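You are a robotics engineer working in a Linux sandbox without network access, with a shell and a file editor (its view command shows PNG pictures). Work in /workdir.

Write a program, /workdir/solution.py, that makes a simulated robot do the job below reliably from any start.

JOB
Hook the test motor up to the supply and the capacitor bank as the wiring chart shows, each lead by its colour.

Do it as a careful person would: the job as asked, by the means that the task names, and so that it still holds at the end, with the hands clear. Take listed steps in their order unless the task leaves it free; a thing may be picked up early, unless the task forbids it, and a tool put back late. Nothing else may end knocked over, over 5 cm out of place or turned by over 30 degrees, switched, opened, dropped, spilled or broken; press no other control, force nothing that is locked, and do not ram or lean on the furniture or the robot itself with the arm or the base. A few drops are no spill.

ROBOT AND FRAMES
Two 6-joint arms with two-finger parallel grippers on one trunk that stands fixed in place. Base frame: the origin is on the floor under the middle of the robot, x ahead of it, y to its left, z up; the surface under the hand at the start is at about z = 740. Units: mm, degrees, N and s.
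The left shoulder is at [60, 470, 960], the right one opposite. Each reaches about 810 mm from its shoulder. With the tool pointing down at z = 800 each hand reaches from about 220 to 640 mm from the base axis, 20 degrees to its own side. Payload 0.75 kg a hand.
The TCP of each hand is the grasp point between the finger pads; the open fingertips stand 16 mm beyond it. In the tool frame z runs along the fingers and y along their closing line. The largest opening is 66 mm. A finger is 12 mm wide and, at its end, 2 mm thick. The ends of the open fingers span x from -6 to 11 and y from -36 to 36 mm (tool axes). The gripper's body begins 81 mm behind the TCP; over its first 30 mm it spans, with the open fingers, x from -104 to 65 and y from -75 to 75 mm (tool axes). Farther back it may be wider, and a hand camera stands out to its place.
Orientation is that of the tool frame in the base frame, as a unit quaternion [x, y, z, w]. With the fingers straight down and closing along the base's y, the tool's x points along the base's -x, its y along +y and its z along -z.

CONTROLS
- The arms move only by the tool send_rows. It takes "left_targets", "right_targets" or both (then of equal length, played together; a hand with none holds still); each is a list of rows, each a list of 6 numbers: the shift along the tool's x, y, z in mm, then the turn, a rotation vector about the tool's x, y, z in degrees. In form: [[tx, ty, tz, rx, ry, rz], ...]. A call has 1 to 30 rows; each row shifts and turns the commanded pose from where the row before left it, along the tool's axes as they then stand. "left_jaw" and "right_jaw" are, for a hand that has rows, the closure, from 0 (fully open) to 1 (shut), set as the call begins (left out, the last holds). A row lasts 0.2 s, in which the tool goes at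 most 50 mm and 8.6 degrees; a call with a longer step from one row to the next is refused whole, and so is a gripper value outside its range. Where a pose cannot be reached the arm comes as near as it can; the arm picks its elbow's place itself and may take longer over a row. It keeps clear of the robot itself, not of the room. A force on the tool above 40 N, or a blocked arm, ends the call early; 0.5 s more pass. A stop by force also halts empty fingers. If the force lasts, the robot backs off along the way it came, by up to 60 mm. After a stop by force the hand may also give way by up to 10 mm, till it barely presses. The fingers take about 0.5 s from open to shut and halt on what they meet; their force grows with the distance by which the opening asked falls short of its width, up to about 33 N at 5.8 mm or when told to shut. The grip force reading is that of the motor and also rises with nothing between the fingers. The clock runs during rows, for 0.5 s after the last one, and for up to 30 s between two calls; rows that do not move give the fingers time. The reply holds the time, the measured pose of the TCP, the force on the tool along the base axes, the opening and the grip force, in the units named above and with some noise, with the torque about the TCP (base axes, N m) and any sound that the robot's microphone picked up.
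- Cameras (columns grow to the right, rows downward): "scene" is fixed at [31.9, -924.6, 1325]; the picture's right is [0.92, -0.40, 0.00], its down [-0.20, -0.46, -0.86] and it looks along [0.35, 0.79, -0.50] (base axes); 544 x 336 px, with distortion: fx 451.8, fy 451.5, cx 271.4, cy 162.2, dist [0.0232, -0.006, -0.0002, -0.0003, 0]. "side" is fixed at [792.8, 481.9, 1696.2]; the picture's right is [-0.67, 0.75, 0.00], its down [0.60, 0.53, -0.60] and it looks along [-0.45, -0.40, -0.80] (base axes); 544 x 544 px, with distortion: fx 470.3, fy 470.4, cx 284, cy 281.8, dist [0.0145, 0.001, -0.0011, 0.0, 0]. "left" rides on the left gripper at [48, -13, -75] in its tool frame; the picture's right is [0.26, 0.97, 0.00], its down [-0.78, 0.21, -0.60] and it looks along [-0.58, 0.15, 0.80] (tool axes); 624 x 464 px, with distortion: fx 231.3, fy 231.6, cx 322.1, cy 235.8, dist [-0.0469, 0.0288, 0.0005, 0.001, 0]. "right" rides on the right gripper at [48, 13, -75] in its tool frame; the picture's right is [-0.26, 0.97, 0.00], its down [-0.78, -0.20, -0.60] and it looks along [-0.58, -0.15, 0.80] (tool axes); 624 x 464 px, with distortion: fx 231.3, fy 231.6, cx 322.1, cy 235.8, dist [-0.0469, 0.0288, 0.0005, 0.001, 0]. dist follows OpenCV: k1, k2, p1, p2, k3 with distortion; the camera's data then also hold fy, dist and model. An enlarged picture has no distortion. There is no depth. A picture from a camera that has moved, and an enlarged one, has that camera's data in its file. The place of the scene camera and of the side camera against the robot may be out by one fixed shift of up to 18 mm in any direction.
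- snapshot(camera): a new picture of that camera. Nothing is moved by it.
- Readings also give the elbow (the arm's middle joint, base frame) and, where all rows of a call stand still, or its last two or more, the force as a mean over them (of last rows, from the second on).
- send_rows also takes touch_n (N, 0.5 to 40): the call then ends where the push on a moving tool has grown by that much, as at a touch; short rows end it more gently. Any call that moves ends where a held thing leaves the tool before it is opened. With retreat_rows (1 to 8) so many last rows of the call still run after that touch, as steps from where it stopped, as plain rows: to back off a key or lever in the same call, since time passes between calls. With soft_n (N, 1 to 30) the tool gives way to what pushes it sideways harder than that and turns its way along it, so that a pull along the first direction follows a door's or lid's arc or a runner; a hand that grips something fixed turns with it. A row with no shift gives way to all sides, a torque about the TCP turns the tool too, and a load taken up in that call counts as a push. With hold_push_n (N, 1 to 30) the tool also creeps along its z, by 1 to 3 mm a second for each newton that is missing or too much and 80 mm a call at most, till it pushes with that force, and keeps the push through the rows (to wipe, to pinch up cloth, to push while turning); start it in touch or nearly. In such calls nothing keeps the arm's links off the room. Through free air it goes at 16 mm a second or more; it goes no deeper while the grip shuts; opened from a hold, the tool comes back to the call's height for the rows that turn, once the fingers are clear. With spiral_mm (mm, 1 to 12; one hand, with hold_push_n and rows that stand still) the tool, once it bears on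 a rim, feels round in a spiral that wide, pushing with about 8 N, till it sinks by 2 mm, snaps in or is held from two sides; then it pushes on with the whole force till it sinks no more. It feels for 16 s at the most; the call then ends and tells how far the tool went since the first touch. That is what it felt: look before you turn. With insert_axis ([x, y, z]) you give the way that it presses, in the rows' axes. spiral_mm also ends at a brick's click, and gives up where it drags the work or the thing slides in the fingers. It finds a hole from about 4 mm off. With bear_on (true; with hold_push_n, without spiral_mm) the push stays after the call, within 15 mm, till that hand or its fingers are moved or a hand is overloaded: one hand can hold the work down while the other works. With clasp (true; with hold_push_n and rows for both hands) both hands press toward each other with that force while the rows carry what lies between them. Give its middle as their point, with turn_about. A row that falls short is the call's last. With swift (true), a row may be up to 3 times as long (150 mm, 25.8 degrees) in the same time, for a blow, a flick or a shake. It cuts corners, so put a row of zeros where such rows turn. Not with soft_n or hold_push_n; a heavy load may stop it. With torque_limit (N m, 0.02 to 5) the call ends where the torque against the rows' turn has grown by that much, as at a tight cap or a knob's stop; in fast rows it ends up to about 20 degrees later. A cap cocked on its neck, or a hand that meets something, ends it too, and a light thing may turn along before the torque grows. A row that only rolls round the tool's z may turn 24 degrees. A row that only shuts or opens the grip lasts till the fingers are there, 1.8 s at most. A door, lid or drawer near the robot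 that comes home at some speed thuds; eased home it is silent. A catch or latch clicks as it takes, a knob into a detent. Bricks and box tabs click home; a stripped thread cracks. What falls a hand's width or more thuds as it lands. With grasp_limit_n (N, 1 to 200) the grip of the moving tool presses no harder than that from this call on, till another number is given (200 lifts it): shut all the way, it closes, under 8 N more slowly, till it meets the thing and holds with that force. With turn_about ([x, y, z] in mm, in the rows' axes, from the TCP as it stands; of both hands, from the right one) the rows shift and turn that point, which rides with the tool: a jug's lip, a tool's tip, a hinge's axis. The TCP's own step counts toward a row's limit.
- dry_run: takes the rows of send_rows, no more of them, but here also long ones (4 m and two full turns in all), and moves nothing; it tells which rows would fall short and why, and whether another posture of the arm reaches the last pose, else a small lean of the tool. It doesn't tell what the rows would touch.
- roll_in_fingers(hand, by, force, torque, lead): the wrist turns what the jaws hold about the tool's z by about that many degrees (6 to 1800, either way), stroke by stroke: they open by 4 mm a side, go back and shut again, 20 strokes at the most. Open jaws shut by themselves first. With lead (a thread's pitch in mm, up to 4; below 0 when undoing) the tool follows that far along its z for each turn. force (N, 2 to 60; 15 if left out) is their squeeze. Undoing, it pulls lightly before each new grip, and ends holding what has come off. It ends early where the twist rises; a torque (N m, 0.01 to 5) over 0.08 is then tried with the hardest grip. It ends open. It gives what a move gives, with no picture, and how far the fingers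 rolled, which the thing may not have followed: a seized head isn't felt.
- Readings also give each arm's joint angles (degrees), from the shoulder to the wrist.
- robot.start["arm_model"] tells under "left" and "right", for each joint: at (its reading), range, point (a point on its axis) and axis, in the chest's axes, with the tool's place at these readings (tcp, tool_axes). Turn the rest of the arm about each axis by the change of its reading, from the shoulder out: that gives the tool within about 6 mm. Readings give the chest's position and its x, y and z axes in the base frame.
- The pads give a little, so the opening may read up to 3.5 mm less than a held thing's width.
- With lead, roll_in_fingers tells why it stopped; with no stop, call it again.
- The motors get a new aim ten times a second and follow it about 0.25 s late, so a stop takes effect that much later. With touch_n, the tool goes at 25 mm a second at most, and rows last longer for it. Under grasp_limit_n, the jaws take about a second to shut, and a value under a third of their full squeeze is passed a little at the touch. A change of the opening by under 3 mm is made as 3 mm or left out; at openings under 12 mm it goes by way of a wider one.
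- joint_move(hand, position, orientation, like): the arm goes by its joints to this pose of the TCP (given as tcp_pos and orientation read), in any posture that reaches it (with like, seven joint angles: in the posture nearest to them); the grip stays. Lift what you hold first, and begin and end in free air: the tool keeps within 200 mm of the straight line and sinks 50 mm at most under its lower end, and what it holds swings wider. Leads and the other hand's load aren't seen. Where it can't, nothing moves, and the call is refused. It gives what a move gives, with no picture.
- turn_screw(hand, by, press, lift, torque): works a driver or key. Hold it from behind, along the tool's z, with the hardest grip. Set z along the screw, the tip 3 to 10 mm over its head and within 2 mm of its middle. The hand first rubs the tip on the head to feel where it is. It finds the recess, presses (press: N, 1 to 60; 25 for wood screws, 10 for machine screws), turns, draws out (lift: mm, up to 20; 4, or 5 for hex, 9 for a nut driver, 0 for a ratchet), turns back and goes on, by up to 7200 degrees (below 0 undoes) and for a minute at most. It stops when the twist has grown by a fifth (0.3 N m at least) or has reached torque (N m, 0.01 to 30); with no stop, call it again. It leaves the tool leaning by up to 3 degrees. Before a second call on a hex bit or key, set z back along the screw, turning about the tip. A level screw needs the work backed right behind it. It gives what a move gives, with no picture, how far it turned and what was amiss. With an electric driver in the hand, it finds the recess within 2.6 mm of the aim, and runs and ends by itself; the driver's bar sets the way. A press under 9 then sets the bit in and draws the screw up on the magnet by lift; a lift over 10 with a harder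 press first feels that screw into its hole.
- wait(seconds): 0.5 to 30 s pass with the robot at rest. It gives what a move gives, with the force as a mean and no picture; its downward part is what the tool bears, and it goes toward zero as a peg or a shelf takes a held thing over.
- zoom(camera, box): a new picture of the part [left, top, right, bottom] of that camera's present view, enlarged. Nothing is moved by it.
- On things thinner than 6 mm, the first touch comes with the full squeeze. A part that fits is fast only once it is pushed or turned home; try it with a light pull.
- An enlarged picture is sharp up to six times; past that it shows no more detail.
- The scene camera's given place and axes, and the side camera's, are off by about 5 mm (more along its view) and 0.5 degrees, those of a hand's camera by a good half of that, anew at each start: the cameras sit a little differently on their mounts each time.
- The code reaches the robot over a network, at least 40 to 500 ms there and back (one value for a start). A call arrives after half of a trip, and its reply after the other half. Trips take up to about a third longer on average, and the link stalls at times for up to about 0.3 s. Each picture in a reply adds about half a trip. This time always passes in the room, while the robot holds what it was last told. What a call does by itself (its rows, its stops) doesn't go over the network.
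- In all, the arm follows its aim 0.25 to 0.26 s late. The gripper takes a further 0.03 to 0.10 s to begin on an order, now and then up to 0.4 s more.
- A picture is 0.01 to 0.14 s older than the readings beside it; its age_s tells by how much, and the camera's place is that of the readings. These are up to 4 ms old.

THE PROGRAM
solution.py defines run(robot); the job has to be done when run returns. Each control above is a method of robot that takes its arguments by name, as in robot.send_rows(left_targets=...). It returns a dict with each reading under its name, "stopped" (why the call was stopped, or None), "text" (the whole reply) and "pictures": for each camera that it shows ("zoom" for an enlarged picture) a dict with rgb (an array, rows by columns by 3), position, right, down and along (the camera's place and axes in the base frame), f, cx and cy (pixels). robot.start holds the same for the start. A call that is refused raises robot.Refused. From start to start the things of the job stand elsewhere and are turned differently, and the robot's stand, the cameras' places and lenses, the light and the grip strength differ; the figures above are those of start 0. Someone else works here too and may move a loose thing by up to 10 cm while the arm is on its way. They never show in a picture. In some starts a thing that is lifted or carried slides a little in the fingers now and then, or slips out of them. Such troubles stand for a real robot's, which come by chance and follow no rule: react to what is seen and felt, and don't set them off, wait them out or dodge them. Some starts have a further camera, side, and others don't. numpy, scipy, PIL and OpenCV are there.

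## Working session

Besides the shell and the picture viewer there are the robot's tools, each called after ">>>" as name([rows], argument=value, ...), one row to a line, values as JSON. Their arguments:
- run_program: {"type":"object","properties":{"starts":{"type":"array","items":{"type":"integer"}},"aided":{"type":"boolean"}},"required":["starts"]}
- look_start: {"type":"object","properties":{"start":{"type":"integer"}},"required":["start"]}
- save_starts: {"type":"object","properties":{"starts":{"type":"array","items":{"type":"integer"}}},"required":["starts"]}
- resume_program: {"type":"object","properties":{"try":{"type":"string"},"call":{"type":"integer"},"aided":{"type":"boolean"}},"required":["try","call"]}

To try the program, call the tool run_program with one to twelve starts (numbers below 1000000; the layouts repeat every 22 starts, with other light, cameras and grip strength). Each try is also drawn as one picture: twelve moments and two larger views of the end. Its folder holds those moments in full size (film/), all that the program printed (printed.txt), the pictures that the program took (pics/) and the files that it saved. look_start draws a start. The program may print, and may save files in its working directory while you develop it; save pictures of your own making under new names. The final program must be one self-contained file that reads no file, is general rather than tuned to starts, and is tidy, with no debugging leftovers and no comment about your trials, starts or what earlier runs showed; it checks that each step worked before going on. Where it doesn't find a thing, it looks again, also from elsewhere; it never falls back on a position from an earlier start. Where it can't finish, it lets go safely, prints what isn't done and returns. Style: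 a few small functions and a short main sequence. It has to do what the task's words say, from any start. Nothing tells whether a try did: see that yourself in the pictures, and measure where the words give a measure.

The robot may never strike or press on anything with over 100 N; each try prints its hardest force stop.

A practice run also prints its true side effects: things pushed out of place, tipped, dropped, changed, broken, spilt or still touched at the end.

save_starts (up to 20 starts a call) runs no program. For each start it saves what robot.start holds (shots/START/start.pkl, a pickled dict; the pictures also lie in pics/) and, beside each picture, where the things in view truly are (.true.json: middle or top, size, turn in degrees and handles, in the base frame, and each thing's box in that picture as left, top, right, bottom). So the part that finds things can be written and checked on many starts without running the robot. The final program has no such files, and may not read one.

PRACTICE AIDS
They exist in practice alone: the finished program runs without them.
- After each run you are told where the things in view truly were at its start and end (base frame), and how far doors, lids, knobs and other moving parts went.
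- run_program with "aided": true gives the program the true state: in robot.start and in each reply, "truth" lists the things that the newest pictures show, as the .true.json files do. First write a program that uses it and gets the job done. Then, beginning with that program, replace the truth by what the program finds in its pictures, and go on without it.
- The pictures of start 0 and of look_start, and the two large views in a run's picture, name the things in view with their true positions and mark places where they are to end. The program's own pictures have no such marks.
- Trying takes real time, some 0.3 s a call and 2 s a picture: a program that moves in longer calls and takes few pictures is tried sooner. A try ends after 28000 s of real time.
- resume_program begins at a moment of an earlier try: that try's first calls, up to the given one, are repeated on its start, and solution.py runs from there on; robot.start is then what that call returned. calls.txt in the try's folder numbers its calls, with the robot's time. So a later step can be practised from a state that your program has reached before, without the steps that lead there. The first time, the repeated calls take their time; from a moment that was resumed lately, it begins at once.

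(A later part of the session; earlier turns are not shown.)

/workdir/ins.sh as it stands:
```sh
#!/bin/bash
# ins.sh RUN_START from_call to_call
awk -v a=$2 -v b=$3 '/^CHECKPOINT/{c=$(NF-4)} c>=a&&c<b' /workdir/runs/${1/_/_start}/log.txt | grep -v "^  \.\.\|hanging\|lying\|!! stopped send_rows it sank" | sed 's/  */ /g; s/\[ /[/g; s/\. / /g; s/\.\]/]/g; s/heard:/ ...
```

>>> run_program(starts=[139,141,135,148])

```text
start 139: the program ran to its end; ended at 1976 s after 1060 calls; force stops 0; side effects: none; picture: runs/029_start139/film.png
truly, at the start (base frame, mm): red test lead middle [548.0, 333.0, 743.0]; red test plug middle [654.0, 352.0, 746.0], turned -58.0 degrees; red test plug middle [678.0, 314.0, 746.0], turned -58.0 degrees; blue test lead middle [425.0, 493.0, 743.0]; blue test plug middle [558.0, 482.0, 746.0], turned -104.0 degrees; blue test plug middle [547.0, 439.0, 746.0], turned -104.0 degrees; green test lead middle [358.0, 273.0, 743.0]; green test plug middle [482.0, 323.0, 746.0], turned -78.0 degrees; green test plug middle [492.0, 279.0, 746.0], turned -78.0 degrees; white test lead middle [423.0, -336.0, 745.0]; white test plug middle [520.0, -251.0, 746.0], turned -66.0 degrees; white test plug middle [555.0, -292.0, 747.0], turned -60.0 degrees; black test lead middle [566.0, -371.0, 743.0]; black test plug middle [694.0, -409.0, 746.0], turned -117.0 degrees; black test plug middle [675.0, -450.0, 746.0], turned -116.0 degrees; yellow test lead middle [420.0, -338.0, 745.0]
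truly, at the end (base frame, mm): red test lead middle [518.0, 86.0, 871.0]; red test plug middle [451.0, 165.0, 803.0], turned 90.0 degrees; red test plug middle [451.0, 42.0, 795.0], turned 100.0 degrees; blue test lead middle [517.0, 62.0, 826.0]; blue test plug middle [451.0, 123.0, 803.0], turned 89.0 degrees; blue test plug middle [451.0, 0.0, 795.0], turned 22.0 degrees; green test lead middle [481.0, 57.0, 846.0]; green test plug middle [411.0, 123.0, 805.0], turned 90.0 degrees; green test plug middle [411.0, 0.0, 795.0], turned -1.0 degrees; white test lead middle [470.0, 119.0, 832.0]; white test plug middle [411.0, 165.0, 803.0], turned 90.0 degrees; white test plug middle [411.0, 42.0, 795.0], turned -170.0 degrees; black test lead middle [524.0, -54.0, 868.0]; black test plug middle [451.0, -123.0, 804.0], turned 90.0 degrees; black test plug middle [451.0, -42.0, 795.0], turned 161.0 degrees; yellow test lead middle [477.0, -111.0, 870.0]

start 141: the program ran to its end; ended at 1533 s after 798 calls; force stops 0; side effects: none; picture: runs/029_start141/film.png
truly, at the start (base frame, mm): red test lead middle [427.0, 368.0, 743.0]; red test plug middle [525.0, 460.0, 746.0], turned -57.0 degrees; red test plug middle [549.0, 422.0, 746.0], turned -57.0 degrees; blue test lead middle [282.0, 560.0, 743.0]; blue test plug middle [407.0, 607.0, 746.0], turned -79.0 degrees; blue test plug middle [415.0, 562.0, 746.0], turned -79.0 degrees; green test lead middle [443.0, 230.0, 753.0]; green test plug middle [555.0, 257.0, 746.0], turned -88.0 degrees; green test plug middle [557.0, 212.0, 746.0], turned -88.0 degrees; white test lead middle [386.0, -196.0, 743.0]; white test plug middle [503.0, -127.0, 746.0], turned -91.0 degrees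; white test plug middle [502.0, -172.0, 746.0], turned -91.0 degrees; black test lead middle [383.0, -450.0, 743.0]; black test plug middle [515.0, -427.0, 746.0], turned -90.0 degrees; black test plug middle [515.0, -472.0, 746.0], turned -90.0 degrees; yellow test lead middle [334.0, -373.0, 743.0]
truly, at the end (base frame, mm): red test lead middle [414.0, 148.0, 815.0]; red test plug middle [351.0, 215.0, 803.0], turned 100.0 degrees; red test plug middle [351.0, 92.0, 795.0], turned 20.0 degrees; blue test lead middle [421.0, 114.0, 827.0]; blue test plug middle [351.0, 173.0, 803.0], turned 89.0 degrees; blue test plug middle [351.0, 50.0, 795.0], turned 19.0 degrees; green test lead middle [379.0, 115.0, 831.0]; green test plug middle [311.0, 173.0, 803.0], turned 89.0 degrees; green test plug middle [311.0, 50.0, 795.0], turned 17.0 degrees; white test lead middle [376.0, 138.0, 850.0]; white test plug middle [311.0, 215.0, 803.0], turned 90.0 degrees; white test plug middle [311.0, 92.0, 795.0], turned 10.0 degrees; black test lead middle [287.0, -44.0, 807.0]; black test plug middle [351.0, -73.0, 803.0], turned -88.0 degrees; black test plug middle [351.0, 8.0, 796.0], turned 156.0 degrees; yellow test lead middle [373.0, 11.0, 862.0]

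start 135: the program ran to its end; ended at 2230 s after 940 calls; force stops 0; side effects: none; picture: runs/029_start135/film.png
truly, at the start (base frame, mm): red test lead middle [474.0, 316.0, 743.0]; red test plug middle [601.0, 275.0, 746.0], turned -118.0 degrees; red test plug middle [580.0, 235.0, 746.0], turned -118.0 degrees; blue test lead middle [387.0, 450.0, 743.0]; blue test plug middle [514.0, 407.0, 746.0], turned -118.0 degrees; blue test plug middle [492.0, 368.0, 746.0], turned -118.0 degrees; green test lead middle [428.0, 153.0, 743.0]; green test plug middle [550.0, 151.0, 746.0], turned -83.0 degrees; green test plug middle [556.0, 106.0, 746.0], turned -83.0 degrees; white test lead middle [435.0, -362.0, 743.0]; white test plug middle [494.0, -256.0, 746.0], turned -92.0 degrees; white test plug middle [493.0, -301.0, 746.0], turned -92.0 degrees; black test lead middle [535.0, -482.0, 743.0]; black test plug middle [637.0, -416.0, 746.0], turned -115.0 degrees; black test plug middle [618.0, -457.0, 746.0], turned -115.0 degrees; yellow test lead middle [389.0, -496.0, 743.0]
truly, at the end (base frame, mm): red test lead middle [470.0, -3.0, 837.0]; red test plug middle [401.0, 65.0, 805.0], turned 79.0 degrees; red test plug middle [401.0, -58.0, 795.0], turned -20.0 degrees; blue test lead middle [478.0, -51.0, 855.0]; blue test plug middle [401.0, -100.0, 795.0], turned -20.0 degrees; blue test plug middle [401.0, 23.0, 803.0], turned 90.0 degrees; green test lead middle [429.0, -27.0, 865.0]; green test plug middle [361.0, 23.0, 803.0], turned -91.0 degrees; green test plug middle [361.0, -100.0, 795.0], turned -39.0 degrees; white test lead middle [435.0, -6.0, 851.0]; white test plug middle [361.0, 65.0, 803.0], turned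 71.0 degrees; white test plug middle [361.0, -58.0, 795.0], turned 70.0 degrees; black test lead middle [448.0, -132.0, 878.0]; black test plug middle [401.0, -142.0, 795.0], turned 29.0 degrees; black test plug middle [401.0, -223.0, 803.0], turned 91.0 degrees; yellow test lead middle [434.0, -167.0, 882.0]

start 148: the program ran to its end; ended at 1399 s after 722 calls; force stops 0; side effects: none; picture: runs/029_start148/film.png
truly, at the start (base frame, mm): red test lead middle [471.0, 343.0, 747.0]; red test plug middle [592.0, 288.0, 746.0], turned -126.0 degrees; red test plug middle [566.0, 252.0, 746.0], turned -126.0 degrees; blue test lead middle [422.0, 383.0, 743.0]; blue test plug middle [556.0, 386.0, 746.0], turned -98.0 degrees; blue test plug middle [549.0, 342.0, 746.0], turned -98.0 degrees; green test lead middle [376.0, 325.0, 743.0]; green test plug middle [508.0, 303.0, 746.0], turned -109.0 degrees; green test plug middle [493.0, 261.0, 746.0], turned -109.0 degrees; white test lead middle [368.0, -385.0, 744.0]; white test plug middle [470.0, -295.0, 746.0], turned -55.0 degrees; white test plug middle [490.0, -336.0, 746.0], turned -60.0 degrees; black test lead middle [460.0, -494.0, 743.0]; black test plug middle [595.0, -490.0, 746.0], turned -119.0 degrees; black test plug middle [573.0, -529.0, 746.0], turned -119.0 degrees; yellow test lead middle [352.0, -458.0, 744.0]
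truly, at the end (base frame, mm): red test lead middle [464.0, 41.0, 825.0]; red test plug middle [401.0, 115.0, 803.0], turned 88.0 degrees; red test plug middle [401.0, -8.0, 795.0], turned -19.0 degrees; blue test lead middle [466.0, 11.0, 824.0]; blue test plug middle [401.0, 73.0, 803.0], turned 89.0 degrees; blue test plug middle [401.0, -50.0, 795.0], turned -10.0 degrees; green test lead middle [434.0, 0.0, 871.0]; green test plug middle [361.0, -50.0, 795.0], turned -20.0 degrees; green test plug middle [361.0, 73.0, 803.0], turned 89.0 degrees; white test lead middle [440.0, 54.0, 868.0]; white test plug middle [361.0, -8.0, 795.0], turned 170.0 degrees; white test plug middle [361.0, 115.0, 803.0], turned 70.0 degrees; black test lead middle [477.0, -112.0, 866.0]; black test plug middle [401.0, -173.0, 803.0], turned 89.0 degrees; black test plug middle [401.0, -92.0, 795.0], turned 70.0 degrees; yellow test lead middle [437.0, -115.0, 869.0]
```

```bash
cd /workdir; python3 brief.py 029_139 | cut -c1-220 | head -150
```

```text
43/v19 red: p2 plan -3 l 35/0/-12 | 71/v31 red: aw18/4 aw18/3 ROUND hang450 | 113/v41 red: try U1 OK | 139/v45 red: try 230 V OK | 161/v49 black: p2 plan 0 r 35/0/0 | 
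185/v59 black: aw3/3 hang458 | 216/v65 black: try Z1 OK | 238/v69 black: try COM OK | 263/v73 blue: p2 plan -3 l 35/0/-12 | 284/v80 blue: aw4/4 hang451 | 
318/v86 blue: try U2 OK | 341/v90 blue: try N OK | 368/v94 white: p0 p2 plan -3 r 35/0/12 | 401/v107 white: SB the hanging plug is not in | 
428/v111 white: SB the hanging plug is not in | 440/v113 white: SB the hanging plug is not in | 452/v115 white: SB the hanging plug is not in | 
464/v117 white: p1 plan -7 r 28/0/12 | 493/v126 white: SB the hanging plug is not in | 511/v128 white: SB the hanging plug is not in | 
523/v130 white: SB the hanging plug is not in | 539/v134 white: aw3/3 hang399 | 563/v140 white: try TH OK | 585/v144 white: try TEMP OK | 
614/v148 yellow: p0 p0 p0 p0 p0 p0 p0 p0 p0 p0 p0 p0 p0 SB no plug is in sight and | 
701/v195 yellow: p0 p0 p0 p0 p0 p0 p0 p0 p0 p0 p0 p2 plan -14 l 35/0/12 SB the fingers did not close on | 789/v233 yellow: p0 p0 p0 p0 p0 p0 p0 p2 plan -15 l 28/0/12 | 
855/v261 yellow: aw3/2 hang450 | 891/v267 yellow: try Z2 OK | 915/v271 yellow: try 20 uF OK | 941/v275 green: p1 plan -4 l 28/0/0 | 961/v281 green: aw6/4 hang455 | 
991/v287 green: try PE OK | 1015/v291 green: try EARTH OK insp insp insp | 
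```

```bash
cd /workdir; cat src/i_act.py src/j_main.py
```

```text
def touch_down(arm, pose):
    """Lowers the hand to a pose, and on till the fingertips rest lightly on what is under them."""
    for depth in (1.5, 4, 6):
        goal = arm.toward(shift(-depth * UP) @ pose)
        drive({arm: arm.commands([goal])}, speed=30)
        if arm.pose[2, 3] > pose[2, 3] - depth + 1.5:
            break
    log('  down', untwist(inv(pose) @ arm.pose), (arm.pose - pose)[2, 3], arm.force)
    drive({arm: [arm.joints - SAG + np.sign(goal - arm.joints) * SLACK]}, speed=30)


def close_on(arm, grip, firm=True):
    """Shuts the fingers; tells whether they have a plug by two of its faces, and nothing else."""
    arm.grip(0)
    log('  gap', arm.gap)
    if not 10.5 < arm.gap < 14.5:
        return False
    arm.held = arm.meant = inv(grip)
    arm.firm = firm and arm.gap < 12.6
    return True


def measure_held(arm, colour):
    """Sees where the plug is between the fingers, and whether it is still held firmly; tells whether it showed well."""
    if not 10 < arm.gap < 14:
        arm.firm = False
        raise Setback(f"the plug has slipped, the fingers are {arm.gap} mm apart")
    view = arm.look(place(arm.pose @ arm.held, (0, 0, 4)), 64)
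    pose, quality = fit_held(view, view.hand @ arm.meant)
    x, _, z, _, tilt, _ = untwist(inv(view.hand @ arm.meant) @ pose)
    log('  held', view.n, untwist(inv(view.hand @ arm.meant) @ pose), quality, arm.gap)
    if quality < 0.56:
        return False
    arm.held, arm.firm = inv(view.hand) @ pose, arm.firm and x > -7 and abs(z) < 8 and abs(tilt) < 22
    return True


def let_go(arm, gap=25):
    """Opens the fingers a little and draws them back along their length."""
    arm.grip(gap)
    arm.move(*(arm.toward(arm.pose @ shift(0, 0, -way)) for way in (20, 45, 70, 95)), speed=80)


def hover(hand, height):
    """A hand's pose raised within the plane between its fingers."""
    way = UP - hand[2, 1] * hand[:3, 1]
    return shift(height * way / way[2]) @ hand


def pick(bench, colour, way):
    """Takes a lying plug, looking again on the way down, and lifts it a little."""
    arm, plug, grip = way.arm, way.plug, hand_on_plug(*way.grip)
    send_home(bench, bench.other(arm))
    arm.grip(opening(way.grip[2]))
    travel(bench, arm, arm.toward(hover(plug @ grip, 40), way.posture))
    arm.settle(hover(plug @ grip, 40), within=3, tries=1)
    for width, height in ((90, 14), (64, 6)):
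        views = [loose_view(bench, arm, plug[:3, 3], width)]
        spots = spot_lying(views, colour, plug[:3, 3], 40, [plug[2, 3] - 6.5])
        spots = [s for s in spots if norm((s[1] - plug)[:3, 3]) < 12 and s[1][:3, 2] @ plug[:3, 2] > 0.7]
        score, middle = (spots[0][0], spots[0][1][:3, 3]) if spots else (0.9, plug[:3, 3])
        seen = measure_lying(views, colour, score, frame(plug[:3, :3], middle), (1.5, 3, 3, 6, 4, 8))
        log('  hover', views[0].n, None if seen is None else untwist(inv(way.plug) @ seen))
        if seen is None:
            raise Setback("the plug is not where it was")
        plug = levelled(seen)
        arm.settle(hover(plug @ grip, height), within=height / 4)
    touch_down(arm, plug @ grip)
    for _ in range(2):
        if close_on(arm, hand_on_plug(way.grip[0]), firm=way.grip[0] >= 28):
            arm.move(arm.displaced(arm.joints, 45 * UP), speed=80)
            if arm.firm and not measure_held(arm, colour):
                arm.firm = False
            return
        arm.grip(opening(way.grip[2]))
        arm.move(arm.displaced(arm.joints, 4.5 * UP), speed=30)
    raise Setback("the fingers did not close on the plug alone")


def roll_over(arm, position, roll):
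    """Rolls the hand at a position, with the fingers down so that the cord stays clear of the gripper."""
    arm.move(*straight_path(arm, upright(arm, roll_of(arm.joints), position)), upright(arm, roll, position), speed=150)
    side_view('rolled')


def lay(arm, spot):
    """Takes a held lead sideways at its height, and brings its plug down to a spot on the bench."""
    down = upright(arm, roll_of(arm.joints), spot + 35 * UP)
    beside = arm.displaced(arm.joints, (0, spot[1] - arm.pose[1, 3], max(spot[2] + 250 - arm.pose[2, 3], 0)))
    arm.move(*straight_path(arm, beside), speed=120)
    arm.move(*straight_path(arm, arm.displaced(down, 150 * UP)), down, speed=120)


def lift_clear(bench, arm, lead):
    """Lifts a lead by its plug till it hangs free, circling once so that it sheds any lead that lay on it.

    A whole turn of the hand is left till then, as a lead that is twisted where it lies throws a loop round others.
    """
    spot = np.array([np.clip(arm.pose[0, 3] - 50, 270, 560), arm.pose[1, 3], bench.table + lead.hang + 65])
    roll = 170 if roll_of(arm.joints) > 60 else -170
    roll_over(arm, spot - 230 * UP, roll)
    arm.move(*straight_path(arm, outstretched(arm, roll, spot)), speed=130)
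    side_view('lifted')
    arm.move(*(outstretched(arm, roll, spot + step) for step in (*ring(60, 0, 8) * (-1, 1, 1), 0, 110 * UP)), speed=200)
    side_view('circled')
    if roll > 0:
        spot = np.array([280, 400 * arm.side, bench.table + 455])
        arm.move(*straight_path(arm, outstretched(arm, roll, spot + 150 * UP)), speed=150)
        roll_over(arm, spot, -roll)
        arm.move(*straight_path(arm, outstretched(arm, -roll, spot + 150 * UP)), speed=150)


# Where the hand stands (back, away from the robot, up), how much it looks at, and how far the plug may then be off.
STATIONS = [((112, 38, 124), 280, None), ((112, -22, 124), 280, (25, 25, 35)),
            ((55, -15, 70), 130, (6, 4, 5)), ((32, 0, 38), 90, (3, 2, 2))]


def present(bench, lead, giver, taker, position, dip=0):
    """Has a lead hang still with its lower plug at a position, and draws near it by stages; gives that plug's pose."""
    travel(bench, taker, facing_posture(taker, position + (38, 112 * taker.side, 139)))
    giver.move(*straight_path(giver, raised_posture(giver, lead, position, dip)), speed=150)
    giver.read(giver.robot.wait(seconds=6))
    if giver.gap < 2:
        raise Setback("the lead has slipped out of the fingers")
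    plug, views = hanging(taker, position + 15 * UP), []
    for (back, ahead, up), width, doubt in STATIONS:
        taker.move(taker.toward(following(taker, plug) @ shift(back, ahead * taker.side, -up) @ CATCH), speed=100)
        views.append(taker.look(plug[:3, 3], width))
        if doubt:
            plug, quality = measure_hanging(views[-3:], lead.colour, plug, doubt)
            if quality < 1.25:
                raise Setback("the hanging plug is not in sight")
    return plug


def go_round(arm, plug):
    """Takes the hand from the side of a hanging plug to its front, pointing down enough for the wrist to stay bent."""
    tilt = untwist(inv(hanging(arm, plug[:3, 3], 90)) @ plug)
    arm.move(*(arm.solve(hanging(arm, plug[:3, 3], 90 * k) @ twist(k ** 3 * tilt) @ shift(100 - 50 * k, 0, -20) @ CATCH
                         @ turn("y", 14 - 14 * k ** 2)) for k in np.linspace(0, 1, 7)), speed=100)


def catch(arm, seen, heading):
    """Takes a hanging plug that the hand stands close to."""
    plug = following(arm, seen, heading)
    if heading:
        go_round(arm, plug)
    arm.move(arm.toward(plug @ shift(14, 0, -12) @ CATCH), speed=80)
    arm.settle(plug @ CATCH, within=1.2, speed=50, tries=3)
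    log('  catch', heading, untwist(inv(hanging(arm, plug[:3, 3], heading)) @ plug)[3:], untwist(inv(plug) @ seen)[3:], untwist(inv(plug @ CATCH) @ arm.pose), arm.joints)
    if not close_on(arm, CATCH):
        let_go(arm, 36)
        raise Setback("the fingers did not close on the hanging plug")


def change_places(bench, lead, giver, taker):
    """Raises the plug that one hand holds while the other brings its plug down under it and lets it hang."""
    meeting = meeting_place(bench, giver, lead)
    middle = meeting + (0, -80 * giver.side, 30)
    move({giver: straight_path(giver, giver.displaced(giver.joints, middle - giver.pose[:3, 3])),
          taker: straight_path(taker, facing_posture(taker, middle + leeway(taker, lead, 30, 260, 40)))}, 150)
    top = raised_posture(giver, lead, meeting)
    roll_over(giver, middle + leeway(giver, lead, 20, 10, 200), roll_of(top))
    move({giver: straight_path(giver, top), taker: straight_path(taker, facing_posture(taker, meeting + 35 * UP))}, 120)
    side_view('changed')
    let_go(taker, 36)


def hand_over(bench, lead, giver):
    """Raises a lead by the plug that one hand holds, has the other take the lower plug afresh, and comes down again."""
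    taker, meeting = bench.other(giver), meeting_place(bench, giver, lead)
    if taker.held is not None:
        change_places(bench, lead, giver, taker)
    else:
        if giver.pose[2, 3] < meeting[2] + lead.hang - 120:
            send_home(bench, taker)
            lift_clear(bench, giver, lead)
        taker.grip(36)
    plug = present(bench, lead, giver, taker, meeting)
    heading = best_heading(taker, plug)
    if heading:  # to go round the plug, the taker needs it on its own side and the giver's wrist higher up
        plug = present(bench, lead, giver, taker, np.array([meeting[0], 30 * taker.side, meeting[2]]), dip=20)
        heading = best_heading(taker, plug)
    catch(taker, plug, heading)
    caught = (taker.pose @ taker.held)[:3, 3]
    lead.hang = (giver.pose @ giver.held)[2, 3] - caught[2]
    log('  hang', lead.hang, caught - meeting)
    if heading:
        taker.move(*straight_path(taker, facing_posture(taker, caught + 20 * UP)), speed=100)
    aside = giver.solve(shift(caught + leeway(giver, lead, 110, 250, 70)) @ hand_pose(180, -45))
    roll_over(giver, caught + leeway(giver, lead, 60, 200, 220), roll_of(aside))
    giver.move(*straight_path(giver, aside), speed=150)
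    side_view('aside')
    for arm in (taker, giver):
        if arm.firm:
            measure_held(arm, lead.colour)


def can_plug(bench, arm, socket):
    """Whether the grip is firm and leaves the hand room at a socket, or about as much as a new grip would."""
    return arm.firm and plugging_way(bench, arm, socket, arm.held)[0] > min(-35, plugging_way(bench, arm, socket, inv(CATCH))[0] - 8)


def waiting_posture(bench, arm, lead, other_socket):
    """Where a hand keeps its plug while the other works at its socket: aside and behind, with the cord slack."""
    spot = place(bench.panel, SOCKETS[other_socket] + 125 * UP) + leeway(arm, lead, 45, 285, 0)
    return arm.displaced(arm.joints, spot - arm.pose[:3, 3])


def trailing_posture(arm, q, step):
    """A posture that is a step from another, with the held plug's cord pointing as far to the rear as can be."""
    hand = arm.forward(q)
    poses = [shift(hand[:3, 3] + step) @ turn("y", tilt) @ frame(hand[:3, :3]) for tilt in range(65, 0, -10)]
    return next((arm.toward(pose, q) for pose in poses if arm.postures(pose, margin=8)), arm.displaced(q, step))


def carry_over(bench, arm, lead, socket, rear=50):
    """Brings a held plug over its socket, and gives its yaw.

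    The second plug of a lead comes down behind the rear row of sockets by rear (mm), so that the slack falls there.
    """
    other = bench.other(arm)
    score, q, yaw = plugging_way(bench, arm, socket, arm.held)
    log('  carry', socket, arm.joints, q, yaw, score)
    if q is None:
        raise Setback("there is no room for the hand at the socket")
    if other.held is None:
        for step in (leeway(arm, lead, 40, 40, 290), (rear - SOCKETS[socket][0], 0, 100)):
            arm.move(*straight_path(arm, trailing_posture(arm, q, step)), speed=120)
        arm.read(arm.robot.wait(seconds=3))
        side_view('trailed')
        arm.move(*straight_path(arm, arm.displaced(q, 65 * UP)), speed=100)
    else:
        move({arm: straight_path(arm, arm.displaced(q, 100 * UP)),
              other: straight_path(other, waiting_posture(bench, other, lead, socket))}, 150)
    side_view('carried')
    return yaw


def sight_socket(bench, arm, socket, yaw):
    """A plug's pose in a socket as the hand's camera has it from close by, and whether all of the socket shows."""
    view = loose_view(bench, arm)
    if arm.held is not None:
        view.hide(PLUG, [view.hand @ arm.held])
    panel, shares = fit_panel(view, bench.panel)
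    goal = panel @ inv(bench.panel) @ seated(bench, socket, yaw)
    log('  aim', view.n, (goal - seated(bench, socket, yaw))[:3, 3], untwist(inv(bench.panel) @ panel)[3:], (shares > 0.6).sum(), shares[list(SOCKETS).index(socket)])
    return goal, shares[list(SOCKETS).index(socket)] > 0.93


def sweep(arm, goal, height):
    """Stirs round a socket with the pin, to push away a cord that lies across it."""
    tip, mouth = arm.held @ shift(0, 0, 28), goal @ shift(0, 0, 14 - height)
    arm.settle(mouth, tip, speed=30, tries=2)
    for point in (*ring(14, 0, 8)[2:], *ring(14, 0, 8)[:3], (0, 8, -12)):
        arm.move(arm.toward(mouth @ shift(point), point=tip), speed=40)
        log('   sweep', pin_in(arm, goal), arm.force)


def look_over(bench, arm, colour, socket, yaw, goal, height):
    """Has the pin at a height over its socket and looks at both; tells if the plug showed, and all that sight_socket does."""
    arm.settle(goal @ shift(0, 0, 14 - height), arm.held @ shift(0, 0, 28), within=height / 5, tries=3)
    seen = measure_held(arm, colour)
    if not arm.firm:
        raise Setback("the plug does not sit well between the fingers")
    return seen, *sight_socket(bench, arm, socket, yaw)


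def aim_at(bench, arm, lead, socket, yaw, offset, sliding):
    """Brings the pin just over the mouth of its socket, cleared of cords; gives the plug's pose when home.

    The pin stands off by offset (mm) toward the camera, and by what it will slide under a push of sliding (N).
    """
    look = partial(look_over, bench, arm, lead.colour, socket, yaw)
    seen, goal, free = look(seated(bench, socket, yaw), 24)
    for rear, height in ((90, 1), (70, 0)):
        if not free and bench.other(arm).held is None:
            carry_over(bench, arm, lead, socket, rear)
            seen, goal, free = look(goal, 24)
        if not free:
            sweep(arm, goal, height)
            seen, goal, free = look(goal, 24)
    seen_close, goal, _ = look(goal, 9)
    if not (seen or seen_close):
        arm.firm = False
        raise Setback("the plug does not show between the fingers")
    tip = arm.held @ shift(0, 0, 28)
    upstream = shift(-sliding * arm.give(tip) * (1, 1, 0))
    log('  upstream', goal[:3, :3].T @ upstream[:3, 3])
    arm.settle(upstream @ goal @ shift(offset, 0, 11), tip, within=1.0, speed=30, tries=5)
    return goal


def pin_in(arm, goal):
    """Where the tip of the pin is from the mouth of its socket; it is 14 mm deep when the plug is home."""
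    return place(inv(goal) @ arm.pose @ arm.held, (0, 0, 28)) - (0, 0, 14)


def feel_in(arm, goal):
    """Feels round for the hole with the pin; tells whether it has sunk in where the hole is."""
    log('  over', pin_in(arm, goal), arm.reply['clock'])
    with suppress(Setback):
        send({arm: np.zeros((3, 6))}, hold_push_n=6, spiral_mm=6, insert_axis=(-arm.pose[2, :3]).tolist())
    x, y, depth = pin_in(arm, goal)
    log('  felt', pin_in(arm, goal), arm.force, arm.reply['clock'], arm.heard)
    return depth > 4 and np.hypot((x + 0.5) / 3, (y - 0.3) / 2.2) < 1


# The force (N) of each push, and how the hand is rocked about the pin for it (degrees about x and y).
PUSHES = [(14, 0, 0), (20, 0, 0), (25, 0, 0), (29, 0, 0), (32, 0, 0), (33, 0, 4), (33, 0, -4), (34, 2, 0), (34, -2, 0), (35.5, 0, 0)]


def press_home(arm, goal):
    """Feels the pin into the socket and pushes straight down till it snaps in; tells whether it did."""
    arm.heard, point, aim = "", arm.held @ shift(0, 0, 22), arm.pose @ arm.held
    for force, *rocking in PUSHES if feel_in(arm, goal) else []:
        if "snap" in arm.heard or norm(pin_in(arm, goal)[:2]) > 4:
            break
        arm.bear(-force * UP, aim @ twist((0, 0, 0, *rocking, 0)), point)
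        log('  press', force, pin_in(arm, goal), arm.force, arm.heard)
    for force in (8, 2, 0):
        if arm.force[2] > force:
            arm.bear(-force * UP, aim, point)
    log('  unload', pin_in(arm, goal), arm.force, arm.heard)
    return arm.heard.rfind("snap") > arm.heard.rfind("pop")


def draw_out(arm, goal):
    """Pulls the held plug straight up, ever harder, and lifts it; tells whether its pin has left the socket."""
    aim = arm.pose @ arm.held
    for force in (6, 12, 17, 21, 24, 27, 0, 20, 25, 30, 0):
        if pin_in(arm, goal)[2] < -2:
            break
        if force and pin_in(arm, goal)[2] > 3:
            arm.bear(force * UP, aim, arm.held)
        else:
            with suppress(Setback):
                arm.move(arm.displaced(arm.joints, 28 * UP), speed=50)
        log('  pull', force, pin_in(arm, goal), arm.force, arm.gap, arm.heard)
    return pin_in(arm, goal)[2] < -2 and arm.gap > 9


def withdraw(bench, arm):
    """Lets go of a seated plug and leaves; if the cord holds the hand back, tips the gripper to let it slide off."""
    let_go(arm)
    side_view('released')
    slack = arm.joints
    for roll in (-75, 75):
        with suppress(Stop):
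            return send_home(bench, arm)
        tipped = arm.displaced(slack + (0, 0, 0, 0, 0, roll), 25 * UP).clip(arm.low + 2, arm.high - 2)
        with suppress(Stop):
            arm.move(slack, tipped, arm.displaced(tipped, (0, -roll * 1.6 * arm.side, 0)), speed=60)
        side_view('unhooked')
    send_home(bench, arm)


def plug_in(bench, arm, lead, socket):
    """Seats the plug that an arm holds, and takes the hand away."""
    yaw = carry_over(bench, arm, lead, socket)
    for offset, sliding in ((0.4, 2.5), (-1.4, 1), (2.2, 3.5), (0.4, 0)):  # the distance from the camera is least sure
        goal = aim_at(bench, arm, lead, socket, yaw, offset, sliding)
        home = press_home(arm, goal)
        if home or not draw_out(arm, goal):
            bench.filled[socket] = yaw
            bench.unsure |= set() if home else {socket}
            log(' seated', socket, home)
            return withdraw(bench, arm)
    arm.firm = False
    raise Setback("the plug does not go in")


def unplug(bench, arm, socket):
    """Draws a plug out of its socket again."""
    yaw = bench.filled[socket]
    arm.grip(26)
    hand = seated(bench, socket, yaw) @ CATCH
    travel(bench, arm, arm.toward(hand @ shift(0, 0, -60), arm.solve(hand)))
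    goal, _ = sight_socket(bench, arm, socket, yaw)
    for way in (22, 0):
        arm.settle(goal @ CATCH @ shift(0, 0, -way), within=1.5, speed=50, tries=3)
    bench.unsure.add(socket)
    arm.grip(0)
    log('  gap', arm.gap)
    arm.held = arm.meant = inv(CATCH)
    if arm.gap > 9 and not draw_out(arm, goal):
        let_go(arm)
        raise Setback("the plug does not come out")
    del bench.filled[socket]
    bench.unsure.remove(socket)
    arm.move(arm.displaced(arm.joints, 45 * UP), speed=80)
    if arm.gap < 9:
        raise Setback("the plug is no longer in its socket")
    arm.firm = arm.gap < 12.6


CHART = {"red": ("230 V", "U1"), "blue": ("N", "U2"), "white": ("TEMP", "TH"), "black": ("COM", "Z1"),
         "green": ("EARTH", "PE"), "yellow": ("20 uF", "Z2")}


def recover(bench):
    """After a setback: backs low hands off, and notes which hand has lost its plug."""
    for arm in bench.arms.values():
        with suppress(Setback):
            if arm.pose[2, 3] < bench.table + 150:
                arm.move(arm.displaced(arm.joints, 30 * UP), speed=60)
        arm.read(arm.robot.wait(seconds=0.5))
        with suppress(Setback):
            if arm.gap < 2:
                arm.grip(opening())


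def missing(bench, colour):
    return [socket for socket in CHART[colour] if socket not in bench.filled or socket in bench.unsure]


def put_down(bench, lead):
    """Empties both hands; a lead that is in no socket is laid beside the boxes, to be taken afresh."""
    holding = sorted((arm for arm in bench.arms.values() if arm.held is not None), key=lambda arm: arm.pose[2, 3])
    for arm in holding:
        if arm is holding[-1] and not bench.filled.keys() & CHART[lead.colour]:
            lead.last_seen = place(bench.panel, (20, 400 * arm.side, -BOX_HEIGHT))
            with suppress(Setback):
                lay(arm, lead.last_seen)
        with suppress(Setback):
            let_go(arm, 40)
            send_home(bench, arm)


def advance(bench, lead):
    """Takes the next step toward having both plugs of a lead in their sockets."""
    sockets = share_out(bench, CHART[lead.colour])
    waiting = [arm for arm, socket in sockets.items() if socket not in bench.filled]
    holding = [arm for arm in waiting if arm.held is not None]
    ready = [arm for arm in holding if can_plug(bench, arm, sockets[arm])]
    unsure = [arm for arm, socket in sockets.items() if socket in bench.unsure]
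    if ready == waiting and not unsure:
        plug_in(bench, ready[0], lead, sockets[ready[0]])
    elif len(waiting) < 2:
        arm = (unsure or [bench.other(waiting[0])])[0]
        if not holding or norm((holding[0].pose - seated(bench, sockets[arm]))[:3, 3]) < 240:
            put_down(bench, lead)
            send_home(bench, bench.other(arm))
        unplug(bench, arm, sockets[arm])
    elif holding and lead.hand_overs < 4:
        lead.hand_overs += 1
        hand_over(bench, lead, (ready or sorted(holding, key=lambda arm: arm.pose[2, 3]))[0])
    else:
        put_down(bench, lead)
        way = find_lead(bench, lead)
        log(' plan', way.score, way.arm.name, way.grip, way.posture)
        lead.last_seen, lead.hand_overs = way.plug[:3, 3], 0
        pick(bench, lead.colour, way)


def connect(bench, lead):
    """Gets both plugs of a lead into their sockets, or lays it down after too many setbacks."""
    limit = lead.setbacks + 10
    for _ in range(40):
        if not missing(bench, lead.colour) or lead.setbacks >= limit:
            break
        checkpoint(lead.colour)
        try:
            advance(bench, lead)
        except Setback as setback:
            log(' setback', setback)
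            overview('setback')
            lead.setbacks += 1
            recover(bench)
            if isinstance(setback, Stop):  # the cord may be caught on something
                put_down(bench, lead)
    overview(lead.colour)
    put_down(bench, lead)


def inspect(bench):
    """Looks at each box along two lines, and takes note of any socket that shows empty along both."""
    for y, z, _ in BOXES.values():
        middle = place(bench.panel, (-20, y, z))
        arm = look_at(bench, middle)
        views = [] if arm is None else [arm.look(middle, 180)]
        if views and move_across(bench, arm, middle, views[0]):
            views.append(arm.look(middle, 180))
            shares = np.min([fit_panel(view, bench.panel)[1] for view in views], axis=0)
            log('  inspect', views[0].n, {s: round(float(share), 2) for s, share in zip(SOCKETS, shares) if share})
            for socket, share in zip(SOCKETS, shares):
                if share > 0.8:
                    bench.filled.pop(socket, None)
                    bench.unsure.discard(socket)


def run(robot):
    bench = Bench({name: Arm(robot, name) for name in ("left", "right")})
    try:
        get_bearings(bench)
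        log(untwist(bench.panel), *[a.errors for a in bench.arms.values()])
        leads = [SimpleNamespace(colour=colour, hang=LONGEST, last_seen=None, setbacks=0, hand_overs=0)
                 for colour in wiring_order(bench, CHART)]
        bench.leads = leads; log([lead.colour for lead in leads])
        wire(bench, leads)
    except Setback as setback:
        print("Stopped:", setback)
    for colour in CHART:
        for socket in missing(bench, colour):
            print(f"Not done: the {colour} lead is not plugged into {socket}.")


def wire(bench, leads):
    for _ in range(3):
        for lead in leads[:3] + leads:  # the rear row is hard to reach once the front row is filled
            if missing(bench, lead.colour):
                connect(bench, lead)
        with suppress(Setback):
            inspect(bench)
        if not any(missing(bench, lead.colour) for lead in leads):
            break
    for arm in bench.arms.values():
        send_home(bench, arm)
```

```bash
cd /workdir; for s in 135 141 148; do python3 brief.py 029_$s | cut -c1-220; echo; done; ./ins.sh 029_139 985 1060 | cut -c1-200 | tail -50
```

```text
39/v17 black: p2 plan -8 r 35/0/0 | 67/v29 black: aw30/5 aw28/3 ROUND hang446 | 109/v39 black: try Z1 OK | 135/v43 black: try COM OK | 164/v47 blue: p1 plan -2 l 35/0/0 | 
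186/v53 blue: aw2/2 hang453 | 222/v59 blue: aw6/7 hang450 | 252/v65 blue: try U2 OK | 276/v69 blue: try N OK | 305/v73 red: p2 plan -3 l 35/0/-12 | 
331/v84 red: aw6/4 hang452 | 366/v90 red: try U1 OK | 389/v94 red: try 230 V OK | 411/v98 yellow: p2 plan 0 r 35/0/0 SB the plug is not where it | 
436/v109 yellow: p1 plan -3 r 35/0/12 | 464/v121 yellow: aw2/2 hang452 | 498/v127 yellow: try Z2 OK | 523/v131 yellow: try 20 uF OK | 
549/v135 green: p0 p0 p0 p0 p2 plan -18 l 15/0/0 | 583/v145 green: aw4/6 hang453 | 612/v150 green: aw10/7 aw6/7 hang454 | 654/v160 green: try PE OK | 
678/v164 green: try EARTH OK | 708/v168 white: p0 p0 p0 p0 p0 p0 p0 p2 plan -20 r 0/0/0 | 789/v209 white: aw39/3 aw37/7 ROUND hang436 | 
832/v218 white: aw15/7 aw12/7 ROUND hang449 | 877/v228 white: try TH OK | 901/v232 white: try TEMP OK insp insp insp | 

43/v19 red: p2 plan 0 l 35/0/0 | 65/v26 red: aw3/3 hang456 | 94/v32 red: try U1 OK | 120/v36 red: try 230 V OK | 150/v40 blue: p0 p0 p2 plan 0 l 35/0/0 | 
180/v49 blue: aw4/4 hang452 | 214/v55 blue: try U2 OK | 235/v59 blue: try N OK | 260/v63 black: p2 plan -3 r 35/0/-12 | 282/v72 black: aw7/4 hang455 | 
313/v78 black: aw3/5 hang458 | 343/v84 black: try Z1 OK | 362/v88 black: try COM OK | 389/v92 white: p0 p0 p0 p0 p0 p2 plan -18 r 15/0/0 | 
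448/v120 white: aw15/5 aw14/5 ROUND hang450 | 490/v129 white: aw7/7 hang452 | 522/v135 white: try TH OK | 543/v139 white: try TEMP OK | 
571/v143 green: p2 plan -11 l 28/0/0 | 594/v151 green: aw6/3 hang453 | 624/v157 green: try PE OK | 645/v161 green: try EARTH OK | 669/v165 yellow: p2 plan -1 r 35/0/0 | 
696/v177 yellow: aw2/2 hang452 | 725/v183 yellow: try Z2 OK | 751/v187 yellow: rim0.88 drape rim0.88 try 20 uF OK insp | 

43/v19 black: p2 plan 0 r 35/0/0 | 68/v31 black: aw10/3 aw9/3 ROUND hang454 | 110/v41 black: try Z1 OK | 135/v45 black: try COM OK | 161/v49 blue: p2 plan -7 l 35/0/-12 | 
182/v56 blue: aw7/5 hang449 | 217/v62 blue: try U2 OK | 241/v66 blue: try N OK | 265/v70 red: p2 plan 0 l 35/0/0 | 287/v78 red: aw3/3 hang454 | 322/v84 red: try U1 OK | 
341/v88 red: try 230 V OK | 370/v92 yellow: p2 plan -3 r 35/0/12 | 397/v104 yellow: aw2/3 hang452 | 432/v110 yellow: try Z2 OK | 452/v114 yellow: try 20 uF OK | 
477/v118 green: p2 plan -3 l 35/0/12 | 497/v125 green: aw3/3 hang458 | 526/v131 green: try PE OK | 547/v135 green: try EARTH OK | 
576/v139 white: p0 p0 p0 p2 plan 0 r 35/0/0 | 626/v164 white: aw2/2 hang452 | 660/v170 white: try TH OK | 684/v174 white: try TEMP OK insp insp insp | 

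CHECKPOINT green call 991 clock 1834.7 view 287
 carry PE [54.4 23.7 96.2 59.2 29.5 -81.8] [68.6 47.9 78.6 -65 50.4 107.7] 0 -3.2
 held 287 [-0.1 0.4 2.1 -0.7 1.1 0.4] 0.75 11.9
 aim 288 [0.5 0.5 0 ] [-0.1 0.1 -0.2] 4 1.0
 held 289 [-0.5 0.4 2.1 -0.5 1.7 -0.3] 0.78 11.9
 aim 290 [0.5 0.5 0 ] [-0.1 0.2 -0.2] 5 1.0
 upstream [1.3 -1.9 0 ]
 over [1.2 -1.3 -4.8] 1851.5
 !! stopped send_rows it sank and bears again, or is held from two sides; the com press_home
 felt [-0.5 0.8 8.9] [-1.1 -0.7 7.5] 1862.5 
 press 14 [-0.4 0.9 9 ] [1.5 -2.5 6.5] 
 press 20 [-0.4 0.5 13.8] [1.2 3.2 17.8]  snap
 unload [-0.1 0.5 13.6] [0.2 0.1 -0 ]  snap
 seated PE True
CHECKPOINT green call 1015 clock 1882.3 view 291
 carry EARTH [41.1 8.3 116.8 -51.3 38 79.3] [66.3 36.9 111.4 -96.3 53.7 147.3] 0 0.0
 held 291 [-0 0.1 -1.7 0.4 0.5 0.1] 0.79 11.9
 aim 292 [-0.4 -0.1 -0 ] [0.1 0.2 0 ] 3 1.0
 held 293 [0 0.1 -1.6 0.6 1.1 -0 ] 0.82 11.9
 aim 294 [-0.3 0.1 -0.1] [0.1 0.3 0.1] 4 1.0
 upstream [1.2 1.6 0 ]
 over [1.2 1 -2.6] 1902.8
 !! stopped send_rows it sank and bears again, or is held from two sides; the com press_home
 felt [1.5 0.7 7.7] [3.3 -1.9 6.7] 1909.0 
 press 14 [1.5 0.7 8.1] [-2.1 1.6 7.9] 
 press 20 [1.6 0.5 8.7] [1.3 -0.3 18.7] 
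 press 25 [1.6 0.3 10 ] [0.6 -2.1 23.6] 
 press 29 [1.7 0.2 10.3] [0.8 2.1 27.8] 
 press 32 [1.6 0.2 10.6] [-0.3 -2.2 32.5] 
 press 33 [4.3 0.1 19.7] [5.1 -3.3 24.4]  snap
 unload [3.5 0.1 19.3] [0.2 0.6 0.8]  snap
 seated EARTH True
 inspect 295 {'115 V': 0.81, '230 V': 0.45, 'N': 0.29, 'AUX': 1.0, 'TEMP': 0.22, 'EARTH': 0.39}
 inspect 297 {'U1': 0.44, 'U2': 0.49, 'Z1': 0.47, 'TH': 0.26, 'PE': 0.44, 'Z2': 0.43}
 inspect 299 {'COM': 0.47, '12 uF': 1.0, '20 uF': 0.35, '25 uF': 1.0, '30 uF': 1.0}
```

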